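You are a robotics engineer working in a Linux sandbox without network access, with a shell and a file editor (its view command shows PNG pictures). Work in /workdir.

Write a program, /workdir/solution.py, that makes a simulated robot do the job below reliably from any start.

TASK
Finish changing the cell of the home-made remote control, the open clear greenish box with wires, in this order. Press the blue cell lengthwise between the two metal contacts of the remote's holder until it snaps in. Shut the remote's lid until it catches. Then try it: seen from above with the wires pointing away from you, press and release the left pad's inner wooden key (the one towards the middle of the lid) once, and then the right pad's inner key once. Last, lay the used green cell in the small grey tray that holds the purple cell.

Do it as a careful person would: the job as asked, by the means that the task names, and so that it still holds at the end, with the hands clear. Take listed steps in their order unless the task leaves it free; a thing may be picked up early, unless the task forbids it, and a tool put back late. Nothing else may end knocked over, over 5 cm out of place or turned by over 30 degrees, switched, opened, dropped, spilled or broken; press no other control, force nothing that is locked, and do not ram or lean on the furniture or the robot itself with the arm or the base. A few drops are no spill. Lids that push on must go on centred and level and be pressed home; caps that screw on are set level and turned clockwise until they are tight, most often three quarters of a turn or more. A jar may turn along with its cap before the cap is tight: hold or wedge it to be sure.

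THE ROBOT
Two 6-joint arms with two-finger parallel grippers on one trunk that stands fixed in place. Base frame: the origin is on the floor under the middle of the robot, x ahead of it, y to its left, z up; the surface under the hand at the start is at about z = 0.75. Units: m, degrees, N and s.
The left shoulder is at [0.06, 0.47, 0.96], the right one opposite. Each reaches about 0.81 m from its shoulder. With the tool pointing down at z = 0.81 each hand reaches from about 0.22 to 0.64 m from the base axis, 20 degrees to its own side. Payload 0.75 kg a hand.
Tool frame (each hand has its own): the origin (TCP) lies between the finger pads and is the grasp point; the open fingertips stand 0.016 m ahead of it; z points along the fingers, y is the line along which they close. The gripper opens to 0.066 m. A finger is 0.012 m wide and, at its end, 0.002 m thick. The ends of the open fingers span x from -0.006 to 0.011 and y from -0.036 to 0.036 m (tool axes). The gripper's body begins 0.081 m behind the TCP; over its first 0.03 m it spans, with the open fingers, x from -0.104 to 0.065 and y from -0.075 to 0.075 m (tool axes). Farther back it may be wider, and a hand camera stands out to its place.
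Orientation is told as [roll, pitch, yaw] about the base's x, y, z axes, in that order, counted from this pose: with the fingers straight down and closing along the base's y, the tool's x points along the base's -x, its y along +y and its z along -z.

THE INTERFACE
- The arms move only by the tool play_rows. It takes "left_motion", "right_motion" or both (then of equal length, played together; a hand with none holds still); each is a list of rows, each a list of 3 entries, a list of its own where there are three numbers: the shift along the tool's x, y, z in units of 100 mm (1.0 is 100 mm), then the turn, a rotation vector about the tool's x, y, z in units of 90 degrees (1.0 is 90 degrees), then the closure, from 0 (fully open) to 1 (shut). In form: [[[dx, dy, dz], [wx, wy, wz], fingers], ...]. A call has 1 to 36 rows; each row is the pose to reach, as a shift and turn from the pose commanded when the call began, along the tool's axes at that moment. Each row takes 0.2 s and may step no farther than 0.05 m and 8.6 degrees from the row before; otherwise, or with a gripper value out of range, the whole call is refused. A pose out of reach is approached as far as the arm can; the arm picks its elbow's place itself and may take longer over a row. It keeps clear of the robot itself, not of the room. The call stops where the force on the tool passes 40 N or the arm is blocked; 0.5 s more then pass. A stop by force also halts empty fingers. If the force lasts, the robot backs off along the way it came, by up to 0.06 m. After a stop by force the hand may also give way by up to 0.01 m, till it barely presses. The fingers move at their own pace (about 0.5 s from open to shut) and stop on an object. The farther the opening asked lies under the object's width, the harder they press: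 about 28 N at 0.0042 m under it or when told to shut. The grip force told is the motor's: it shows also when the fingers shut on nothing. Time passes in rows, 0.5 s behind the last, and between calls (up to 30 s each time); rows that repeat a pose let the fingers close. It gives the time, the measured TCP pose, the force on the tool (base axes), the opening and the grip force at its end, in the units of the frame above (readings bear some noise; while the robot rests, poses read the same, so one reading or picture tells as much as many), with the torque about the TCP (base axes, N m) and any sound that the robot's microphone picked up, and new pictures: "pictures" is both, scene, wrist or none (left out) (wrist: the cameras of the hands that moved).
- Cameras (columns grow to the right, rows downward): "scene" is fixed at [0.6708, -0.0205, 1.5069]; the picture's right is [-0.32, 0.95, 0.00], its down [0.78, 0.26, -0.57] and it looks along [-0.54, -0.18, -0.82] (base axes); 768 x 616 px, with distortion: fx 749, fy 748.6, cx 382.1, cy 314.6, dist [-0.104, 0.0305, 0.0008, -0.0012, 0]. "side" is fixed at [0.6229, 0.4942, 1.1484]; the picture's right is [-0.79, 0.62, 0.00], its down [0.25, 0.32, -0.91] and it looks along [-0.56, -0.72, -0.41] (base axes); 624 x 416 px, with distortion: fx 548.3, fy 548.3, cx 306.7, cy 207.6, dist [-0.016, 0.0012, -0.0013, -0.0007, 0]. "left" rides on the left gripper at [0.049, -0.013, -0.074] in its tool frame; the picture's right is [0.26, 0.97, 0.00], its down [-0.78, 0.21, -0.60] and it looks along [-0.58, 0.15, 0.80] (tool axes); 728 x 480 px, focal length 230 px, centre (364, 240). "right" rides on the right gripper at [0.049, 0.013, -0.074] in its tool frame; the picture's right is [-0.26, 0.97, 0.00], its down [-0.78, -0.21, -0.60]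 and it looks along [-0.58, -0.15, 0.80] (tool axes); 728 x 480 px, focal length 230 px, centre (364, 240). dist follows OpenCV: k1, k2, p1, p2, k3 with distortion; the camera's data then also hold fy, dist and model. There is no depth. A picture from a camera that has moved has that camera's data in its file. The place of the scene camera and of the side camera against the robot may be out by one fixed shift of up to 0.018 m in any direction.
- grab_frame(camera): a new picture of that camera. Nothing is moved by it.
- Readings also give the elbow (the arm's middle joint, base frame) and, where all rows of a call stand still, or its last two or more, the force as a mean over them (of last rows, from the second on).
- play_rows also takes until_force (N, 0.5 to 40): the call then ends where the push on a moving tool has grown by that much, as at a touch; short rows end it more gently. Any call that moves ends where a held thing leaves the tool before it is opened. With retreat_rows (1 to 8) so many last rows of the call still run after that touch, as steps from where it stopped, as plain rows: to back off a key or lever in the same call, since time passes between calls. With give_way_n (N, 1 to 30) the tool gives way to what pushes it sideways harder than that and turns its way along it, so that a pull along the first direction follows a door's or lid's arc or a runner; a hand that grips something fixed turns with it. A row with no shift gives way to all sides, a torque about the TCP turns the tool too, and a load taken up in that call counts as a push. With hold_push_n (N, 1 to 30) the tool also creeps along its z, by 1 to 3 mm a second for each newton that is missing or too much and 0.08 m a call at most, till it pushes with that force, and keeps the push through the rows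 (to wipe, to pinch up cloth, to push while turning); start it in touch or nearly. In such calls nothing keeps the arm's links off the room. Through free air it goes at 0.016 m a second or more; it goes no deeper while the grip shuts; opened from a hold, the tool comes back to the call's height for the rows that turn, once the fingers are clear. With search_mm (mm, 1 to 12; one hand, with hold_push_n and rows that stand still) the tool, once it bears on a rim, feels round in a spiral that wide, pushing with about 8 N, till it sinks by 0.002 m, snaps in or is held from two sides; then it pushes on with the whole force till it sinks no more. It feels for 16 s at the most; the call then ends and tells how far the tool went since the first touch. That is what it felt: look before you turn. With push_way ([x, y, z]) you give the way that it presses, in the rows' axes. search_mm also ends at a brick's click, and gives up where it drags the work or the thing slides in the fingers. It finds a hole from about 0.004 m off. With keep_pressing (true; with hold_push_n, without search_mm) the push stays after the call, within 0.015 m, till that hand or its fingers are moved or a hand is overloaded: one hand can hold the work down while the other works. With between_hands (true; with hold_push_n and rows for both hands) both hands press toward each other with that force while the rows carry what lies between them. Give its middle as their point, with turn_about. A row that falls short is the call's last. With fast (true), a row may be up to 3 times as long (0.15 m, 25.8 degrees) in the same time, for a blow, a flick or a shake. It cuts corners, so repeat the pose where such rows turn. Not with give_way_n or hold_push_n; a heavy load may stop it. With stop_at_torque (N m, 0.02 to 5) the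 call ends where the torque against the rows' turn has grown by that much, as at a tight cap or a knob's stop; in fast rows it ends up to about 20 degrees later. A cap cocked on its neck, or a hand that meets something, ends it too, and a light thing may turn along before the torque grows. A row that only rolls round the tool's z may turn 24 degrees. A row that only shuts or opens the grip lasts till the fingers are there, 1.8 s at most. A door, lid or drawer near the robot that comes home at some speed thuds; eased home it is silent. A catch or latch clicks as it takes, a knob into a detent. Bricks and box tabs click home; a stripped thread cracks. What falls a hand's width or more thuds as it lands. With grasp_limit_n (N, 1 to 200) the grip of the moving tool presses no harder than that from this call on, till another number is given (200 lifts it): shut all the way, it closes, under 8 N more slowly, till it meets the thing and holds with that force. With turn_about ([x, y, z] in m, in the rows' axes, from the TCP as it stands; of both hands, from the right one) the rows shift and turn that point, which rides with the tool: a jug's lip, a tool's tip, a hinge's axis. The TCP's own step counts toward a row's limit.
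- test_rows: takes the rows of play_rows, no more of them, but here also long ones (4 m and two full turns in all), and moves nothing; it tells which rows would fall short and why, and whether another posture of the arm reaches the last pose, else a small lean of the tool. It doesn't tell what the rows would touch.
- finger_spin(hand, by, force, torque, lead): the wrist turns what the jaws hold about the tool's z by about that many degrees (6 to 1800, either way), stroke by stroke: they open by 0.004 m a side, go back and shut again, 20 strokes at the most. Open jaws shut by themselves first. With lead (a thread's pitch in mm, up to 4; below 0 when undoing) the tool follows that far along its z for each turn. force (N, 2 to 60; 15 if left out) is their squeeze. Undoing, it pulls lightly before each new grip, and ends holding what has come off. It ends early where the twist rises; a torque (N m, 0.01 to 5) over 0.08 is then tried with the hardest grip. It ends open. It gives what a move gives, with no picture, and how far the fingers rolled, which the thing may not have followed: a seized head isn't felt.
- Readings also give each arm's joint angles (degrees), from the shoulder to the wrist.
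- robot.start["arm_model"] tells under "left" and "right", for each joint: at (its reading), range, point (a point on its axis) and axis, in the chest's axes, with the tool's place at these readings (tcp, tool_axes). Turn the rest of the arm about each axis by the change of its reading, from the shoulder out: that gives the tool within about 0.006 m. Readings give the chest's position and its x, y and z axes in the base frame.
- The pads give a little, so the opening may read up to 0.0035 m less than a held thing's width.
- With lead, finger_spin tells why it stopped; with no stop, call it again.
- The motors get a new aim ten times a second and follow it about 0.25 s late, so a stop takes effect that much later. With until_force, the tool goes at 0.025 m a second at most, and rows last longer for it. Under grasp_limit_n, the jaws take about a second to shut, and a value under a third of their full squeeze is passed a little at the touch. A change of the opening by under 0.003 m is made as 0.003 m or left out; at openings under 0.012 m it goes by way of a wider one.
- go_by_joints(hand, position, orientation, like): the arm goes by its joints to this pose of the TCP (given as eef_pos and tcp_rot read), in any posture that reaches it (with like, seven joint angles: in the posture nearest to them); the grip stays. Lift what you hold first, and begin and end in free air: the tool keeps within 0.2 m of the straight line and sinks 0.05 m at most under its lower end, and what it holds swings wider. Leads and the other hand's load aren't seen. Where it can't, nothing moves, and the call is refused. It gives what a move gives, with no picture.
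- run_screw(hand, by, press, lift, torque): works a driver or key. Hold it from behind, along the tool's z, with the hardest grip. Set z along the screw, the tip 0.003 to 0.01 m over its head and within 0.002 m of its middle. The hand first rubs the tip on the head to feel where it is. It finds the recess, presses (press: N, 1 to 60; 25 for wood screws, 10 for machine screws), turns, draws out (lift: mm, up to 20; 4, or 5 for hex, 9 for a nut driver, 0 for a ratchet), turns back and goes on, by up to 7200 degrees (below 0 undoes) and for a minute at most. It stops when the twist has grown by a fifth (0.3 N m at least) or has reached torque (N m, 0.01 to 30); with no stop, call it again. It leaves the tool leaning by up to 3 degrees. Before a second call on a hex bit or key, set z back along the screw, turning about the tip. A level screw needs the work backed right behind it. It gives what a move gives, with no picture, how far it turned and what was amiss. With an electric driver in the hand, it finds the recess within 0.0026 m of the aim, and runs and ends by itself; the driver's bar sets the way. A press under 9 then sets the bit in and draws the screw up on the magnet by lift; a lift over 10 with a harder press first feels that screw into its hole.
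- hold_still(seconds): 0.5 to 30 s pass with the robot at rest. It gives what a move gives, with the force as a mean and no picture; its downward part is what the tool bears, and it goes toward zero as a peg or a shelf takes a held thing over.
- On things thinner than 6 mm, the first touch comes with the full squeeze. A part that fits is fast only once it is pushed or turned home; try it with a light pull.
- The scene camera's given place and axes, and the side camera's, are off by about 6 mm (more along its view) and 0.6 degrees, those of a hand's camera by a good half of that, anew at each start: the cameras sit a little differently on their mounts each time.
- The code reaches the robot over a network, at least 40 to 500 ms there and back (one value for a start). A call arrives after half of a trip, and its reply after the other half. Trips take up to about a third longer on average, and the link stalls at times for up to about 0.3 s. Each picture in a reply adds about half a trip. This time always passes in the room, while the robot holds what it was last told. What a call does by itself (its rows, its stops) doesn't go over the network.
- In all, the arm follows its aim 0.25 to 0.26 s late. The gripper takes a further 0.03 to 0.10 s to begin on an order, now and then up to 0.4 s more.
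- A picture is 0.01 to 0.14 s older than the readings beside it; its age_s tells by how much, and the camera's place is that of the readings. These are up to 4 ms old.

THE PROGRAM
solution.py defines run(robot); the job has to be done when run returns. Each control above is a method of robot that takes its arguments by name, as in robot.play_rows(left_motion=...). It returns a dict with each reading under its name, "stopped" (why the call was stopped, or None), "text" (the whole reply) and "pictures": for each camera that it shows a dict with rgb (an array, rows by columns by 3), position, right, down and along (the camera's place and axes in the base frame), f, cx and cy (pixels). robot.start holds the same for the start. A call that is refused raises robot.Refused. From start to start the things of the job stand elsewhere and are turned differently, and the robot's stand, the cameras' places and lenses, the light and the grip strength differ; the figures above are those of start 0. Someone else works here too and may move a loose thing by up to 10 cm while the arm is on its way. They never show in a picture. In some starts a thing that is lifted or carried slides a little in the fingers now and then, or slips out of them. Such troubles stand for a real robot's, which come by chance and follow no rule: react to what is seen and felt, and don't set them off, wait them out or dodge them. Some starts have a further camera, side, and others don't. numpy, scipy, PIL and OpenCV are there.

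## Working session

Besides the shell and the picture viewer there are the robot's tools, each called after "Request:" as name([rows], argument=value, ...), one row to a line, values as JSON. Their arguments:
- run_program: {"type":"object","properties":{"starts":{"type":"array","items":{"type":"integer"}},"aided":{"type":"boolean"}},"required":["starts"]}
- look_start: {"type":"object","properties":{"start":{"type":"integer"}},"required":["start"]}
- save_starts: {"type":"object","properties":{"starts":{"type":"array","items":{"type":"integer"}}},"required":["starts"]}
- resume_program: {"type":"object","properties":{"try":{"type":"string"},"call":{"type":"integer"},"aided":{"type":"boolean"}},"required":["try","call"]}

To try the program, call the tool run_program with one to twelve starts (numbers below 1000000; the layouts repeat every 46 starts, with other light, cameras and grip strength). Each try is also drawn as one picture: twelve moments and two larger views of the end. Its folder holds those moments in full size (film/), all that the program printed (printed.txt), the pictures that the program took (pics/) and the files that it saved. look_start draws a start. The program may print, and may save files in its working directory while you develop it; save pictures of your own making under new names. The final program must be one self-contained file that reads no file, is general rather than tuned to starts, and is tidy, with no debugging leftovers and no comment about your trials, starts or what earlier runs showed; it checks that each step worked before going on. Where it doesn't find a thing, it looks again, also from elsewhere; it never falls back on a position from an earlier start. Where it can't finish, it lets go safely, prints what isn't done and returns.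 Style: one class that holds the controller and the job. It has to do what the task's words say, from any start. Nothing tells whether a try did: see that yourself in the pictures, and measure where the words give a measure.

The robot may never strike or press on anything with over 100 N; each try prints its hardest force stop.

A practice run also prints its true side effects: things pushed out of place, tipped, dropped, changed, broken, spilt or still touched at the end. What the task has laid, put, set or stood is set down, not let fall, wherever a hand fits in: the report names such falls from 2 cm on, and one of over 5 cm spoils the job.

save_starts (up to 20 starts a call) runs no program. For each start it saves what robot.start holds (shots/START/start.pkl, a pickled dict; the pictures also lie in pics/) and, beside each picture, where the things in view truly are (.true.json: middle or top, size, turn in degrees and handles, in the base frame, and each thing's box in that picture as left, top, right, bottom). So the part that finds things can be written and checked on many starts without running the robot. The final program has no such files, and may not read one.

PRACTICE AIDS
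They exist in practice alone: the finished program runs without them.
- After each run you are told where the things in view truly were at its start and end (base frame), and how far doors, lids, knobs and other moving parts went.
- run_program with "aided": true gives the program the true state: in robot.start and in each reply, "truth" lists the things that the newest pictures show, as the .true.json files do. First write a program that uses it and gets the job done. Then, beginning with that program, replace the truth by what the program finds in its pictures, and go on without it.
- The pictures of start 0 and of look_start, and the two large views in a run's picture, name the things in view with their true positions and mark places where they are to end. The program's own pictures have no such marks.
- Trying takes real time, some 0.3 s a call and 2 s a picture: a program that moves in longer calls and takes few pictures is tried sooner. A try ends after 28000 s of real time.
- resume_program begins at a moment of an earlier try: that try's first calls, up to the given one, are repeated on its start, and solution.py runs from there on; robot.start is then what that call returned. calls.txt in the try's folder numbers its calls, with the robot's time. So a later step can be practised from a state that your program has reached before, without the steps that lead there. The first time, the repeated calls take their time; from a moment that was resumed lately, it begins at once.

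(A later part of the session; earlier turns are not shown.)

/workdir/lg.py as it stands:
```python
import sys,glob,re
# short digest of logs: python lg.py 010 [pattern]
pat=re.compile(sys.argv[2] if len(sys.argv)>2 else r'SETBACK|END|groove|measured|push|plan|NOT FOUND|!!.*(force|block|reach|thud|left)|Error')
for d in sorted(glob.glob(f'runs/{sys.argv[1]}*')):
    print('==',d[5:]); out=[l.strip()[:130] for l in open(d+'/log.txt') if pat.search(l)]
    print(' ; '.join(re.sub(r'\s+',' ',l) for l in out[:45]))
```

Request:
run_program(starts=[57,58,59,60,61,63,64,65], aided=true)

```text
start 57: the program ran to its end; ended at 275 s after 217 calls; force stops 0; side effects: none; picture: runs/055_start57/film.png
truly, at the start (base frame, m): remote control middle [0.398, 0.001, 0.76], turned -163.0 degrees; remote control lid middle [0.38, 0.059, 0.792], turned to 120.2 degrees (shut 0.0, open 125.0); left pad inner key middle [0.395, 0.072, 0.795], slid to -0.0 (shut 0.0, open 0.002); right pad inner key middle [0.356, 0.061, 0.797], slid to -0.0 (shut 0.0, open 0.002); lithium cell middle [0.305, 0.048, 0.757], turned 98.0 degrees; cell tray top [0.39, 0.15, 0.753], turned -90.0 degrees; left pad forward key middle [0.406, 0.083, 0.808], slid to -0.0 (shut 0.0, open 0.002); right pad forward key middle [0.342, 0.064, 0.809], slid to -0.0 (shut 0.0, open 0.002); lithium cell middle [0.338, -0.12, 0.757], turned -90.0 degrees; left pad outer key middle [0.421, 0.081, 0.797], slid to -0.0 (shut 0.0, open 0.002); near gear motor middle [0.325, -0.071, 0.755], turned 37.0 degrees; near small motor middle [0.343, -0.06, 0.758], turned 20.0 degrees; near small motor flag middle [0.341, -0.055, 0.758], turned to -0.0 degrees (shut 0.0, open 360.0); blue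 and red wire middle [0.391, -0.151, 0.753]; far gear motor middle [0.397, -0.105, 0.755], turned 8.0 degrees; green and black wire middle [0.392, -0.152, 0.753]
truly, at the end (base frame, m): remote control middle [0.386, -0.002, 0.76], turned -160.0 degrees; remote control lid middle [0.387, 0.0, 0.77], turned to -0.0 degrees (shut 0.0, open 125.0); left pad inner key middle [0.406, 0.0, 0.775], slid to -0.0 (shut 0.0, open 0.002); right pad inner key middle [0.368, -0.016, 0.775], slid to -0.0 (shut 0.0, open 0.002); lithium cell middle [0.389, 0.148, 0.761], turned -90.0 degrees; cell tray top [0.39, 0.15, 0.753], turned -90.0 degrees; spare motor middle [0.44, -0.46, 0.758], turned -110.0 degrees; spare motor middle [0.435, -0.36, 0.758], turned -30.0 degrees; craft stick offcut middle [0.425, 0.352, 0.751], turned 10.0 degrees; craft stick offcut middle [0.425, 0.55, 0.751], turned -18.0 degrees; solder coil middle [0.49, -0.39, 0.754], turned -90.0 degrees; cardboard plate middle [0.5, 0.44, 0.751], turned -86.0 degrees; craft stick middle [0.49, 0.316, 0.751], turned -82.0 degrees; craft stick middle [0.504, 0.289, 0.751], turned -87.0 degrees; craft stick middle [0.497, 0.262, 0.751], turned -80.0 degrees; pliers middle [0.454, -0.632, 0.756], turned -78.0 degrees
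truly, parts that move: remote control lid turns from 0 (shut) to 125 (open) degrees: 120.2 at the start, -0 to 123.2 on the way, -0 at the end; left pad inner key slides from 0 (shut) to 2 (open) mm: -0 at the start, -0 to 1.5 on the way, -0 at the end; right pad inner key slides from 0 (shut) to 2 (open) mm: -0 at the start, -0 to 1.5 on the way, -0 at the end; left pad forward key slides from 0 (shut) to 2 (open) mm: -0 at the start, -0 to -0 on the way, -0 at the end; right pad forward key slides from 0 (shut) to 2 (open) mm: -0 at the start, -0 to -0 on the way, -0 at the end; left pad outer key slides from 0 (shut) to 2 (open) mm: -0 at the start, -0 to -0 on the way, -0 at the end; near small motor flag turns from 0 (shut) to 360 (open) degrees: -0 at the start, -0 to 45206.7 on the way, 45206.7 at the end; near gear motor flag turns from 0 (shut) to 360 (open) degrees: 0 at the start, 0 to 0 on the way, 0 at the end
The job is done.

start 58: the program ran to its end; ended at 274 s after 191 calls; force stops 0; side effects: none; picture: runs/055_start58/film.png
truly, at the start (base frame, m): remote control middle [0.391, -0.203, 0.76], turned -87.0 degrees; remote control lid middle [0.33, -0.205, 0.792], turned to 120.2 degrees (shut 0.0, open 125.0); left pad inner key middle [0.321, -0.188, 0.795], slid to -0.0 (shut 0.0, open 0.002); right pad inner key middle [0.322, -0.228, 0.797], slid to -0.0 (shut 0.0, open 0.002); lithium cell middle [0.273, -0.023, 0.757], turned 107.0 degrees; cell tray top [0.34, 0.05, 0.753], turned -90.0 degrees; left pad outer key middle [0.319, -0.16, 0.797], slid to -0.0 (shut 0.0, open 0.002); left pad forward key middle [0.314, -0.175, 0.808], slid to -0.0 (shut 0.0, open 0.002); cell tray middle [0.34, 0.05, 0.757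], turned -90.0 degrees; lithium cell middle [0.364, 0.05, 0.761], turned -89.0 degrees; left pad reverse key middle [0.327, -0.173, 0.785], slid to -0.0 (shut 0.0, open 0.002); right pad forward key middle [0.316, -0.241, 0.809], slid to -0.0 (shut 0.0, open 0.002); lithium cell middle [0.3, -0.22, 0.757], turned -90.0 degrees; right pad reverse key middle [0.33, -0.24, 0.785], slid to -0.0 (shut 0.0, open 0.002); right pad outer key middle [0.324, -0.253, 0.796], slid to -0.0 (shut 0.0, open 0.002); craft stick middle [0.44, 0.135, 0.751], turned -87.0 degrees
truly, at the end (base frame, m): remote control middle [0.418, -0.208, 0.76], turned -86.0 degrees; remote control lid middle [0.416, -0.207, 0.77], turned to -0.0 degrees (shut 0.0, open 125.0); left pad inner key middle [0.422, -0.189, 0.775], slid to -0.0 (shut 0.0, open 0.002); right pad inner key middle [0.426, -0.229, 0.775], slid to -0.0 (shut 0.0, open 0.002); lithium cell middle [0.339, 0.051, 0.761], turned 90.0 degrees; cell tray top [0.34, 0.05, 0.753], turned -90.0 degrees; spare motor middle [0.385, -0.46, 0.758], turned -30.0 degrees; craft stick offcut middle [0.375, 0.45, 0.751], turned -18.0 degrees; solder coil middle [0.44, -0.49, 0.754], turned -90.0 degrees; spare motor middle [0.39, -0.56, 0.758], turned -110.0 degrees; near gear motor flag middle [0.419, -0.3, 0.755], turned to 0.0 degrees (shut 0.0, open 360.0); cardboard plate middle [0.45, 0.34, 0.751], turned -86.0 degrees; cardboard plate middle [0.45, 0.52, 0.751], turned -97.0 degrees; near gear motor middle [0.44, -0.292, 0.755], turned 110.0 degrees; right pad outer key middle [0.428, -0.254, 0.775], slid to -0.0 (shut 0.0, open 0.002); craft stick offcut middle [0.375, 0.252, 0.751], turned 10.0 degrees
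truly, parts that move: remote control lid turns from 0 (shut) to 125 (open) degrees: 120.2 at the start, -0 to 121.9 on the way, -0 at the end; left pad inner key slides from 0 (shut) to 2 (open) mm: -0 at the start, -0 to 1.5 on the way, -0 at the end; right pad inner key slides from 0 (shut) to 2 (open) mm: -0 at the start, -0 to 1.5 on the way, -0 at the end; left pad outer key slides from 0 (shut) to 2 (open) mm: -0 at the start, -0 to -0 on the way, -0 at the end; left pad forward key slides from 0 (shut) to 2 (open) mm: -0 at the start, -0 to -0 on the way, -0 at the end; left pad reverse key slides from 0 (shut) to 2 (open) mm: -0 at the start, -0 to -0 on the way, -0 at the end; right pad forward key slides from 0 (shut) to 2 (open) mm: -0 at the start, -0 to -0 on the way, -0 at the end; right pad reverse key slides from 0 (shut) to 2 (open) mm: -0 at the start, -0 to -0 on the way, -0 at the end
The job is done.

start 59: the program ran to its end; ended at 269 s after 175 calls; force stops 0; side effects: none; picture: runs/055_start59/film.png
truly, at the start (base frame, m): remote control middle [0.389, -0.119, 0.76], turned -3.0 degrees; remote control lid middle [0.385, -0.18, 0.792], turned to 120.2 degrees (shut 0.0, open 125.0); left pad inner key middle [0.367, -0.187, 0.795], slid to -0.0 (shut 0.0, open 0.002); right pad inner key middle [0.407, -0.19, 0.797], slid to -0.0 (shut 0.0, open 0.002); lithium cell middle [0.248, 0.044, 0.757], turned 22.0 degrees; cell tray top [0.34, 0.1, 0.753], turned -90.0 degrees; right pad forward key middle [0.42, -0.197, 0.809], slid to -0.0 (shut 0.0, open 0.002); left pad forward key middle [0.353, -0.193, 0.808], slid to -0.0 (shut 0.0, open 0.002); right pad outer key middle [0.432, -0.191, 0.796],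 slid to -0.0 (shut 0.0, open 0.002); left pad outer key middle [0.339, -0.186, 0.797], slid to -0.0 (shut 0.0, open 0.002); right pad reverse key middle [0.419, -0.184, 0.785], slid to -0.0 (shut 0.0, open 0.002); left pad reverse key middle [0.353, -0.18, 0.785], slid to -0.0 (shut 0.0, open 0.002); lithium cell middle [0.364, 0.1, 0.761], turned -89.0 degrees; spare motor middle [0.385, -0.41, 0.758], turned -30.0 degrees; cell tray middle [0.34, 0.1, 0.757], turned -90.0 degrees; far small motor middle [0.406, -0.028, 0.758], turned 176.0 degrees
truly, at the end (base frame, m): remote control middle [0.387, -0.106, 0.76], turned -3.0 degrees; remote control lid middle [0.386, -0.107, 0.77], turned to -0.0 degrees (shut 0.0, open 125.0); left pad inner key middle [0.368, -0.1, 0.775], slid to -0.0 (shut 0.0, open 0.002); right pad inner key middle [0.409, -0.101, 0.775], slid to -0.0 (shut 0.0, open 0.002); lithium cell middle [0.339, 0.1, 0.761], turned 90.0 degrees; cell tray top [0.34, 0.101, 0.753], turned -90.0 degrees; spare motor middle [0.385, -0.41, 0.758], turned -30.0 degrees; craft stick offcut middle [0.375, 0.5, 0.751], turned -18.0 degrees; spare motor middle [0.39, -0.51, 0.758], turned -110.0 degrees; craft stick offcut middle [0.375, 0.302, 0.751], turned 10.0 degrees; solder coil middle [0.44, -0.44, 0.754], turned -90.0 degrees; cardboard plate middle [0.45, 0.39, 0.751], turned -86.0 degrees; craft stick middle [0.44, 0.266, 0.751], turned -82.0 degrees; cardboard plate middle [0.45, 0.57, 0.751], turned -97.0 degrees; brass tip cleaner middle [0.525, -0.415, 0.761], turned -90.0 degrees; craft stick middle [0.454, 0.239, 0.751], turned -87.0 degrees
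truly, parts that move: remote control lid turns from 0 (shut) to 125 (open) degrees: 120.2 at the start, -0 to 121.6 on the way, -0 at the end; left pad inner key slides from 0 (shut) to 2 (open) mm: -0 at the start, -0 to 1.5 on the way, -0 at the end; right pad inner key slides from 0 (shut) to 2 (open) mm: -0 at the start, -0 to 1.5 on the way, -0 at the end; right pad forward key slides from 0 (shut) to 2 (open) mm: -0 at the start, -0 to -0 on the way, -0 at the end; left pad forward key slides from 0 (shut) to 2 (open) mm: -0 at the start, -0 to -0 on the way, -0 at the end; right pad outer key slides from 0 (shut) to 2 (open) mm: -0 at the start, -0 to -0 on the way, -0 at the end; left pad outer key slides from 0 (shut) to 2 (open) mm: -0 at the start, -0 to -0 on the way, -0 at the end; right pad reverse key slides from 0 (shut) to 2 (open) mm: -0 at the start, -0 to -0 on the way, -0 at the end
The job is done.

start 60: the program ran to its end; ended at 233 s after 157 calls; force stops 0; side effects: none; picture: runs/055_start60/film.png
truly, at the start (base frame, m): remote control middle [0.422, -0.072, 0.76], turned 149.0 degrees; remote control lid middle [0.454, -0.02, 0.792], turned to 120.3 degrees (shut 0.0, open 125.0); left pad inner key middle [0.473, -0.022, 0.795], slid to -0.0 (shut 0.0, open 0.002); right pad inner key middle [0.439, -0.001, 0.797], slid to -0.0 (shut 0.0, open 0.002); lithium cell middle [0.268, -0.047, 0.757], turned 114.0 degrees; cell tray top [0.34, 0.05, 0.753], turned -90.0 degrees; right pad forward key middle [0.431, 0.011, 0.809], slid to -0.0 (shut 0.0, open 0.002); right pad outer key middle [0.417, 0.011, 0.796], slid to -0.0 (shut 0.0, open 0.002); green and black wire middle [0.373, -0.183, 0.756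]; blue and red wire middle [0.373, -0.183, 0.755]; lithium cell middle [0.364, 0.05, 0.761], turned -89.0 degrees; lithium cell middle [0.3, -0.22, 0.757], turned -90.0 degrees; far small motor middle [0.365, -0.146, 0.758], turned -32.0 degrees; far small motor flag middle [0.367, -0.141, 0.758], turned to -0.0 degrees (shut 0.0, open 360.0); right pad reverse key middle [0.425, -0.001, 0.785], slid to -0.0 (shut 0.0, open 0.002); far gear motor middle [0.344, -0.143, 0.755], turned -40.0 degrees
truly, at the end (base frame, m): remote control middle [0.413, -0.077, 0.76], turned 152.0 degrees; remote control lid middle [0.414, -0.076, 0.77], turned to -0.0 degrees (shut 0.0, open 125.0); left pad inner key middle [0.427, -0.09, 0.775], slid to -0.0 (shut 0.0, open 0.002); right pad inner key middle [0.39, -0.072, 0.775], slid to -0.0 (shut 0.0, open 0.002); lithium cell middle [0.339, 0.05, 0.761], turned 90.0 degrees; cell tray top [0.338, 0.05, 0.753], turned -90.0 degrees; spare motor middle [0.385, -0.46, 0.758], turned -30.0 degrees; craft stick offcut middle [0.375, 0.45, 0.751], turned -18.0 degrees; solder coil middle [0.44, -0.49, 0.754], turned -90.0 degrees; spare motor middle [0.39, -0.56, 0.758], turned -110.0 degrees; cardboard plate middle [0.45, 0.34, 0.751], turned -86.0 degrees; craft stick offcut middle [0.375, 0.252, 0.751], turned 10.0 degrees; cardboard plate middle [0.45, 0.52, 0.751], turned -97.0 degrees; brass tip cleaner middle [0.525, -0.465, 0.761], turned -90.0 degrees; craft stick offcut middle [0.525, 0.435, 0.751], turned -75.0 degrees; craft stick middle [0.44, 0.216, 0.751], turned -82.0 degrees
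truly, parts that move: remote control lid turns from 0 (shut) to 125 (open) degrees: 120.3 at the start, -0 to 121.8 on the way, -0 at the end; left pad inner key slides from 0 (shut) to 2 (open) mm: -0 at the start, -0 to 1.5 on the way, -0 at the end; right pad inner key slides from 0 (shut) to 2 (open) mm: -0 at the start, -0 to 1.5 on the way, -0 at the end; right pad forward key slides from 0 (shut) to 2 (open) mm: -0 at the start, -0 to -0 on the way, -0 at the end; right pad outer key slides from 0 (shut) to 2 (open) mm: -0 at the start, -0 to -0 on the way, -0 at the end; far small motor flag turns from 0 (shut) to 360 (open) degrees: -0 at the start, -0 to -0 on the way, 0 at the end; right pad reverse key slides from 0 (shut) to 2 (open) mm: -0 at the start, -0 to -0 on the way, -0 at the end; far gear motor flag turns from 0 (shut) to 360 (open) degrees: -0 at the start, -0 to -0 on the way, -0 at the end
The job is done.

start 61: the program ran to its end; ended at 322 s after 183 calls; force stops 0; side effects: none; picture: runs/055_start61/film.png
truly, at the start (base frame, m): remote control middle [0.501, 0.025, 0.76], turned 6.0 degrees; remote control lid middle [0.506, -0.036, 0.792], turned to 120.2 degrees (shut 0.0, open 125.0); left pad inner key middle [0.49, -0.045, 0.795], slid to -0.0 (shut 0.0, open 0.002); right pad inner key middle [0.53, -0.042, 0.797], slid to -0.0 (shut 0.0, open 0.002); lithium cell middle [0.349, 0.096, 0.757], turned 30.0 degrees; cell tray top [0.44, 0.15, 0.753], turned -90.0 degrees; cell tray middle [0.44, 0.15, 0.757], turned -90.0 degrees; left pad forward key middle [0.477, -0.054, 0.808], slid to -0.0 (shut 0.0, open 0.002); lithium cell middle [0.464, 0.15, 0.761], turned -89.0 degrees; left pad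 outer key middle [0.462, -0.049, 0.797], slid to -0.0 (shut 0.0, open 0.002); lithium cell middle [0.4, -0.12, 0.757], turned -90.0 degrees; left pad reverse key middle [0.475, -0.041, 0.785], slid to -0.0 (shut 0.0, open 0.002); far small motor middle [0.503, 0.118, 0.758], turned -176.0 degrees; far small motor flag middle [0.503, 0.113, 0.758], turned to -0.0 degrees (shut 0.0, open 360.0); blue and red wire middle [0.523, 0.14, 0.753]; green and black wire middle [0.522, 0.138, 0.754]
truly, at the end (base frame, m): remote control middle [0.494, 0.028, 0.76], turned 5.0 degrees; remote control lid middle [0.493, 0.027, 0.77], turned to -0.0 degrees (shut 0.0, open 125.0); left pad inner key middle [0.475, 0.032, 0.775], slid to -0.0 (shut 0.0, open 0.002); right pad inner key middle [0.515, 0.037, 0.775], slid to -0.0 (shut 0.0, open 0.002); lithium cell middle [0.437, 0.147, 0.761], turned -90.0 degrees; cell tray top [0.44, 0.15, 0.753], turned -90.0 degrees; spare motor middle [0.49, -0.46, 0.758], turned -110.0 degrees; craft stick offcut middle [0.475, 0.352, 0.751], turned 10.0 degrees; spare motor middle [0.485, -0.36, 0.758], turned -30.0 degrees; craft stick offcut middle [0.475, 0.55, 0.751], turned -18.0 degrees; solder coil middle [0.54, -0.39, 0.754], turned -90.0 degrees; cardboard plate middle [0.55, 0.44, 0.751], turned -86.0 degrees; craft stick middle [0.54, 0.316, 0.751], turned -82.0 degrees; pliers middle [0.505, -0.632, 0.756], turned -78.0 degrees; craft stick middle [0.554, 0.289, 0.751], turned -87.0 degrees; craft stick middle [0.547, 0.262, 0.751], turned -80.0 degrees
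truly, parts that move: remote control lid turns from 0 (shut) to 125 (open) degrees: 120.2 at the start, -0 to 123.2 on the way, -0 at the end; left pad inner key slides from 0 (shut) to 2 (open) mm: -0 at the start, -0 to 1.5 on the way, -0 at the end; right pad inner key slides from 0 (shut) to 2 (open) mm: -0 at the start, -0 to 1.5 on the way, -0 at the end; left pad forward key slides from 0 (shut) to 2 (open) mm: -0 at the start, -0 to -0 on the way, -0 at the end; left pad outer key slides from 0 (shut) to 2 (open) mm: -0 at the start, -0 to -0 on the way, -0 at the end; left pad reverse key slides from 0 (shut) to 2 (open) mm: -0 at the start, -0 to -0 on the way, -0 at the end; far small motor flag turns from 0 (shut) to 360 (open) degrees: -0 at the start, -0 to 53780.8 on the way, 53780.8 at the end; right pad forward key slides from 0 (shut) to 2 (open) mm: -0 at the start, -0 to -0 on the way, -0 at the end
The job is done.

start 63: the program ran to its end; ended at 840 s after 495 calls; force stops 0; side effects: none; picture: runs/055_start63/film.png
truly, at the start (base frame, m): remote control middle [0.428, 0.038, 0.76], turned 9.0 degrees; remote control lid middle [0.436, -0.023, 0.792], turned to 120.2 degrees (shut 0.0, open 125.0); left pad inner key middle [0.42, -0.033, 0.795], slid to -0.0 (shut 0.0, open 0.002); right pad inner key middle [0.46, -0.028, 0.797], slid to -0.0 (shut 0.0, open 0.002); lithium cell middle [0.28, 0.076, 0.757], turned 19.0 degrees; cell tray top [0.34, 0.15, 0.753], turned -90.0 degrees; lithium cell middle [0.364, 0.15, 0.761], turned -89.0 degrees; cell tray middle [0.34, 0.15, 0.757], turned -90.0 degrees; far small motor middle [0.426, 0.131, 0.758], turned -173.0 degrees; far small motor flag middle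 [0.426, 0.126, 0.758], turned to 0.0 degrees (shut 0.0, open 360.0); left pad forward key middle [0.408, -0.042, 0.808], slid to -0.0 (shut 0.0, open 0.002); far gear motor middle [0.444, 0.143, 0.755], turned 179.0 degrees; left pad outer key middle [0.392, -0.038, 0.797], slid to -0.0 (shut 0.0, open 0.002); green and black wire middle [0.444, 0.151, 0.754]; blue and red wire middle [0.444, 0.154, 0.754]; green and black wire middle [0.456, 0.188, 0.754]
truly, at the end (base frame, m): remote control middle [0.433, 0.024, 0.76], turned 6.0 degrees; remote control lid middle [0.432, 0.022, 0.77], turned to -0.0 degrees (shut 0.0, open 125.0); left pad inner key middle [0.414, 0.027, 0.775], slid to -0.0 (shut 0.0, open 0.002); right pad inner key middle [0.454, 0.033, 0.775], slid to -0.0 (shut 0.0, open 0.002); lithium cell middle [0.339, 0.148, 0.761], turned -90.0 degrees; cell tray top [0.34, 0.15, 0.753], turned -90.0 degrees; spare motor middle [0.39, -0.46, 0.758], turned -110.0 degrees; craft stick offcut middle [0.375, 0.352, 0.751], turned 10.0 degrees; spare motor middle [0.385, -0.36, 0.758], turned -30.0 degrees; solder coil middle [0.44, -0.39, 0.754], turned -90.0 degrees; cardboard plate middle [0.45, 0.44, 0.751], turned -86.0 degrees; craft stick offcut middle [0.375, 0.55, 0.751], turned -18.0 degrees; craft stick middle [0.44, 0.316, 0.751], turned -82.0 degrees; craft stick middle [0.454, 0.289, 0.751], turned -87.0 degrees; craft stick middle [0.447, 0.262, 0.751], turned -80.0 degrees; pliers middle [0.404, -0.632, 0.756], turned -78.0 degrees
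truly, parts that move: remote control lid turns from 0 (shut) to 125 (open) degrees: 120.2 at the start, -0 to 125 on the way, -0 at the end; left pad inner key slides from 0 (shut) to 2 (open) mm: -0 at the start, -0 to 1.5 on the way, -0 at the end; right pad inner key slides from 0 (shut) to 2 (open) mm: -0 at the start, -0 to 1.5 on the way, -0 at the end; far small motor flag turns from 0 (shut) to 360 (open) degrees: 0 at the start, 0 to 52094.1 on the way, 52094.1 at the end; left pad forward key slides from 0 (shut) to 2 (open) mm: -0 at the start, -0 to -0 on the way, -0 at the end; left pad outer key slides from 0 (shut) to 2 (open) mm: -0 at the start, -0 to -0 on the way, -0 at the end; left pad reverse key slides from 0 (shut) to 2 (open) mm: -0 at the start, -0 to -0 on the way, -0 at the end; right pad forward key slides from 0 (shut) to 2 (open) mm: -0 at the start, -0 to -0 on the way, -0 at the end
Setback: the blue cell lies askew on the holder.
Setback: the cell sticks in the holder.
Setback: the cell sticks in the holder.
Setback: the cell sticks in the holder.
Setback: the cell sticks in the holder.
Setback: the left arm was stopped (stopped in row 9 (left hand): the held thing left the tool; the commanded pose is now the measured one).
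Setback: the left arm was stopped (stopped in row 3 (left hand): the held thing left the tool; the commanded pose is now the measured one).
The job is done.

start 64: the program ran to its end; ended at 239 s after 186 calls; force stops 0; side effects: none; picture: runs/055_start64/film.png
truly, at the start (base frame, m): remote control middle [0.436, -0.162, 0.76], turned -178.0 degrees; remote control lid middle [0.435, -0.101, 0.792], turned to 120.2 degrees (shut 0.0, open 125.0); left pad inner key middle [0.453, -0.093, 0.795], slid to -0.0 (shut 0.0, open 0.002); right pad inner key middle [0.412, -0.093, 0.797], slid to -0.0 (shut 0.0, open 0.002); lithium cell middle [0.293, 0.085, 0.757], turned 83.0 degrees; cell tray top [0.39, 0.1, 0.753], turned -90.0 degrees; right pad forward key middle [0.399, -0.087, 0.809], slid to -0.0 (shut 0.0, open 0.002); lithium cell middle [0.414, 0.1, 0.761], turned -89.0 degrees; cell tray middle [0.39, 0.1, 0.757], turned -90.0 degrees; right pad outer key middle [0.387, -0.094, 0.796], slid to -0.0 (shut 0.0, open 0.002); left pad forward key middle [0.466, -0.085, 0.808], slid to -0.0 (shut 0.0, open 0.002); right pad reverse key middle [0.4, -0.1, 0.785], slid to -0.0 (shut 0.0, open 0.002); left pad outer key middle [0.48, -0.091, 0.797], slid to -0.0 (shut 0.0, open 0.002); far small motor middle [0.427, -0.255, 0.758], turned 0.0 degrees; far small motor flag middle [0.427, -0.25, 0.758], turned to -0.0 degrees (shut 0.0, open 360.0); wire snippet middle [0.46, -0.379, 0.751], turned -70.0 degrees
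truly, at the end (base frame, m): remote control middle [0.43, -0.172, 0.76], turned -175.0 degrees; remote control lid middle [0.431, -0.17, 0.77], turned to -0.0 degrees (shut 0.0, open 125.0); left pad inner key middle [0.449, -0.175, 0.775], slid to -0.0 (shut 0.0, open 0.002); right pad inner key middle [0.409, -0.18, 0.775], slid to -0.0 (shut 0.0, open 0.002); lithium cell middle [0.391, 0.097, 0.761], turned -90.0 degrees; cell tray top [0.39, 0.1, 0.753], turned -90.0 degrees; spare motor middle [0.435, -0.41, 0.758], turned -30.0 degrees; wire snippet middle [0.415, -0.469, 0.751], turned -20.0 degrees; craft stick offcut middle [0.425, 0.5, 0.751], turned -18.0 degrees; green and black wire middle [0.388, -0.313, 0.753]; blue and red wire middle [0.387, -0.312, 0.753]; spare motor middle [0.44, -0.51, 0.758], turned -110.0 degrees; craft stick offcut middle [0.425, 0.302, 0.751], turned 10.0 degrees; wire snippet middle [0.46, -0.379, 0.751], turned -70.0 degrees; solder coil middle [0.49, -0.44, 0.754], turned -90.0 degrees; cardboard plate middle [0.5, 0.39, 0.751], turned -86.0 degrees
truly, parts that move: remote control lid turns from 0 (shut) to 125 (open) degrees: 120.2 at the start, -0 to 122 on the way, -0 at the end; left pad inner key slides from 0 (shut) to 2 (open) mm: -0 at the start, -0 to 1.5 on the way, -0 at the end; right pad inner key slides from 0 (shut) to 2 (open) mm: -0 at the start, -0 to 1.5 on the way, -0 at the end; right pad forward key slides from 0 (shut) to 2 (open) mm: -0 at the start, -0 to -0 on the way, -0 at the end; right pad outer key slides from 0 (shut) to 2 (open) mm: -0 at the start, -0 to -0 on the way, -0 at the end; left pad forward key slides from 0 (shut) to 2 (open) mm: -0 at the start, -0 to -0 on the way, -0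 at the end; right pad reverse key slides from 0 (shut) to 2 (open) mm: -0 at the start, -0 to -0 on the way, -0 at the end; left pad outer key slides from 0 (shut) to 2 (open) mm: -0 at the start, -0 to -0 on the way, -0 at the end
The job is done.

start 65: the program ran to its end; ended at 230 s after 171 calls; force stops 0; side effects: none; picture: runs/055_start65/film.png
truly, at the start (base frame, m): remote control middle [0.425, -0.061, 0.76], turned 95.0 degrees; remote control lid middle [0.486, -0.057, 0.792], turned to 120.2 degrees (shut 0.0, open 125.0); left pad inner key middle [0.495, -0.074, 0.795], slid to -0.0 (shut 0.0, open 0.002); right pad inner key middle [0.492, -0.033, 0.797], slid to -0.0 (shut 0.0, open 0.002); lithium cell middle [0.331, 0.044, 0.757], turned -104.0 degrees; cell tray top [0.39, 0.15, 0.753], turned -90.0 degrees; lithium cell middle [0.35, -0.12, 0.757], turned -90.0 degrees; far small motor middle [0.332, -0.057, 0.758], turned -86.0 degrees; far small motor flag middle [0.337, -0.057, 0.758], turned to -0.0 degrees (shut 0.0, open 360.0); far gear motor middle [0.322, -0.039, 0.755], turned -95.0 degrees; far gear motor flag middle [0.344, -0.04, 0.755], turned to -0.0 degrees (shut 0.0, open 360.0); green and black wire middle [0.313, -0.037, 0.754]; blue and red wire middle [0.311, -0.037, 0.753]; left pad forward key middle [0.503, -0.087, 0.808], slid to -0.0 (shut 0.0, open 0.002); left pad outer key middle [0.498, -0.101, 0.797], slid to -0.0 (shut 0.0, open 0.002); green and black wire middle [0.277, -0.024, 0.753]
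truly, at the end (base frame, m): remote control middle [0.409, -0.065, 0.76], turned 94.0 degrees; remote control lid middle [0.411, -0.066, 0.77], turned to -0.0 degrees (shut 0.0, open 125.0); left pad inner key middle [0.406, -0.084, 0.775], slid to -0.0 (shut 0.0, open 0.002); right pad inner key middle [0.401, -0.044, 0.775], slid to -0.0 (shut 0.0, open 0.002); lithium cell middle [0.388, 0.147, 0.761], turned -89.0 degrees; cell tray top [0.39, 0.15, 0.753], turned -90.0 degrees; spare motor middle [0.435, -0.36, 0.758], turned -30.0 degrees; craft stick offcut middle [0.425, 0.352, 0.751], turned 10.0 degrees; spare motor middle [0.44, -0.46, 0.758], turned -110.0 degrees; craft stick offcut middle [0.425, 0.55, 0.751], turned -18.0 degrees; solder coil middle [0.49, -0.39, 0.754], turned -90.0 degrees; cardboard plate middle [0.5, 0.44, 0.751], turned -86.0 degrees; craft stick middle [0.49, 0.316, 0.751], turned -82.0 degrees; craft stick middle [0.504, 0.289, 0.751], turned -87.0 degrees; craft stick middle [0.497, 0.262, 0.751], turned -80.0 degrees; pliers middle [0.454, -0.632, 0.756], turned -78.0 degrees
truly, parts that move: remote control lid turns from 0 (shut) to 125 (open) degrees: 120.2 at the start, -0 to 122.4 on the way, -0 at the end; left pad inner key slides from 0 (shut) to 2 (open) mm: -0 at the start, -0 to 1.5 on the way, -0 at the end; right pad inner key slides from 0 (shut) to 2 (open) mm: -0 at the start, -0 to 1.5 on the way, -0 at the end; far small motor flag turns from 0 (shut) to 360 (open) degrees: -0 at the start, -0 to 30222.5 on the way, 30222.5 at the end; far gear motor flag turns from 0 (shut) to 360 (open) degrees: -0 at the start, -0 to -0 on the way, -0 at the end; left pad forward key slides from 0 (shut) to 2 (open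) mm: -0 at the start, -0 to -0 on the way, -0 at the end; left pad outer key slides from 0 (shut) to 2 (open) mm: -0 at the start, -0 to -0 on the way, -0 at the end; left pad reverse key slides from 0 (shut) to 2 (open) mm: -0 at the start, -0 to -0 on the way, -0 at the end
The job is done.
```

```bash
cd /workdir; ls; wc -l src/*
```

```text
__pycache__
arm.py
ba.pkl
ba.py
base.py
build.sh
c1.py
c2.py
c3.py
c4.py
c5.py
c6.py
dbg.py
dg.sh
e3.py
e4.py
e5.py
e9.py
ed.py
fing2.py
geo.py
ins.py
l1.py
l2.py
l3.py
lag.pkl
lg.py
lib.py
lid.pkl
m0.py
m1.py
mem.txt
mkmodels.py
model.pkl
nf.py
old
pa.py
picks.pkl
pics
q1.py
q2.py
red.py
refine.log
refine.py
refine2.py
res.py
rlid.py
rtray.py
runs
s1.py
s10.py
s11.py
s2.py
s3.py
s4.py
s5.py
s6.py
s7.py
s8.py
s9.py
seg.sh
sheet.py
shots
show.py
shutviews.pkl
solution.py
src
start0
t1.py
t10.py
t2.py
t3.py
t4.py
t5.py
t6.py
t7.py
t8.py
t9.py
top.py
tr1.py
tr2.py
tray.pkl
v
views.pkl
views.py
vis.py
x1.py
x10.py
x11.py
x12.py
x13.py
x14.py
x15.py
x16.py
x17.py
x18.py
x19.py
x2.py
x20.py
x21.py
x22.py
x23.py
x24.py
x3.py
x9.py
   56 src/10_geometry.py
   90 src/20_pictures.py
   60 src/25_fingers.py
  113 src/30_cells.py
  184 src/35_align.py
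   51 src/37_models.py
   86 src/38_models.py
  140 src/40_arm.py
  145 src/50_plan.py
  782 src/60_job.py
 1707 total
```

```bash
cd /workdir; cat dg.sh; cat build.sh; ./dg.sh 055 'TAP' 200
```

```text
python lg.py $1 "${2:-HELD|FREE|TAP|measured|push (12|17|22|27) |SETBACK|END|LEADS|!!.*force|Error}" | sed -E 's/stopped in row [0-9]* \([a-z]* hand\): the force on the tool passed its limit at ([0-9]+) N[^;]*/F\1 /g; s/RuntimeError//g; s/measured ([0-9.]+) \[ ?/M\1[/g; s/HELD//g; s/ lean / L/g' | cut -c1-${3:-1300}
#!/bin/bash
cd /workdir; cat src/*.py > lib.py; if [ -n "$1" ]; then cat lib.py "$@" > solution.py; else cp lib.py solution.py; fi; python -m py_compile solution.py
== 055_start57
TAP [2, 0] L20 F18 gap29 ; TAP [2, 0] L22 F15 gap24
== 055_start58
TAP [2, 0] L22 F14 gap29 ; TAP [2, 0] L22 F13 gap29
== 055_start59
TAP [2, 0] L17 F17 gap29 ; TAP [2, 0] L18 F18 gap29
== 055_start60
TAP [2, 0] L24 F15 gap24 ; TAP [2, 0] L23 F16 gap24
== 055_start61
TAP [2, 0] L22 F29 gap24 ; TAP [2, 0] L25 F25 gap21
== 055_start63
TAP [2, 0] L19 F18 gap24 ; TAP [2, 0] L20 F20 gap24
== 055_start64
TAP [2, 0] L26 F18 gap21 ; TAP [2, 0] L25 F23 gap29
== 055_start65
TAP [2, 0] L25 F22 gap29 ; TAP [2, 0] L24 F17 gap22
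```

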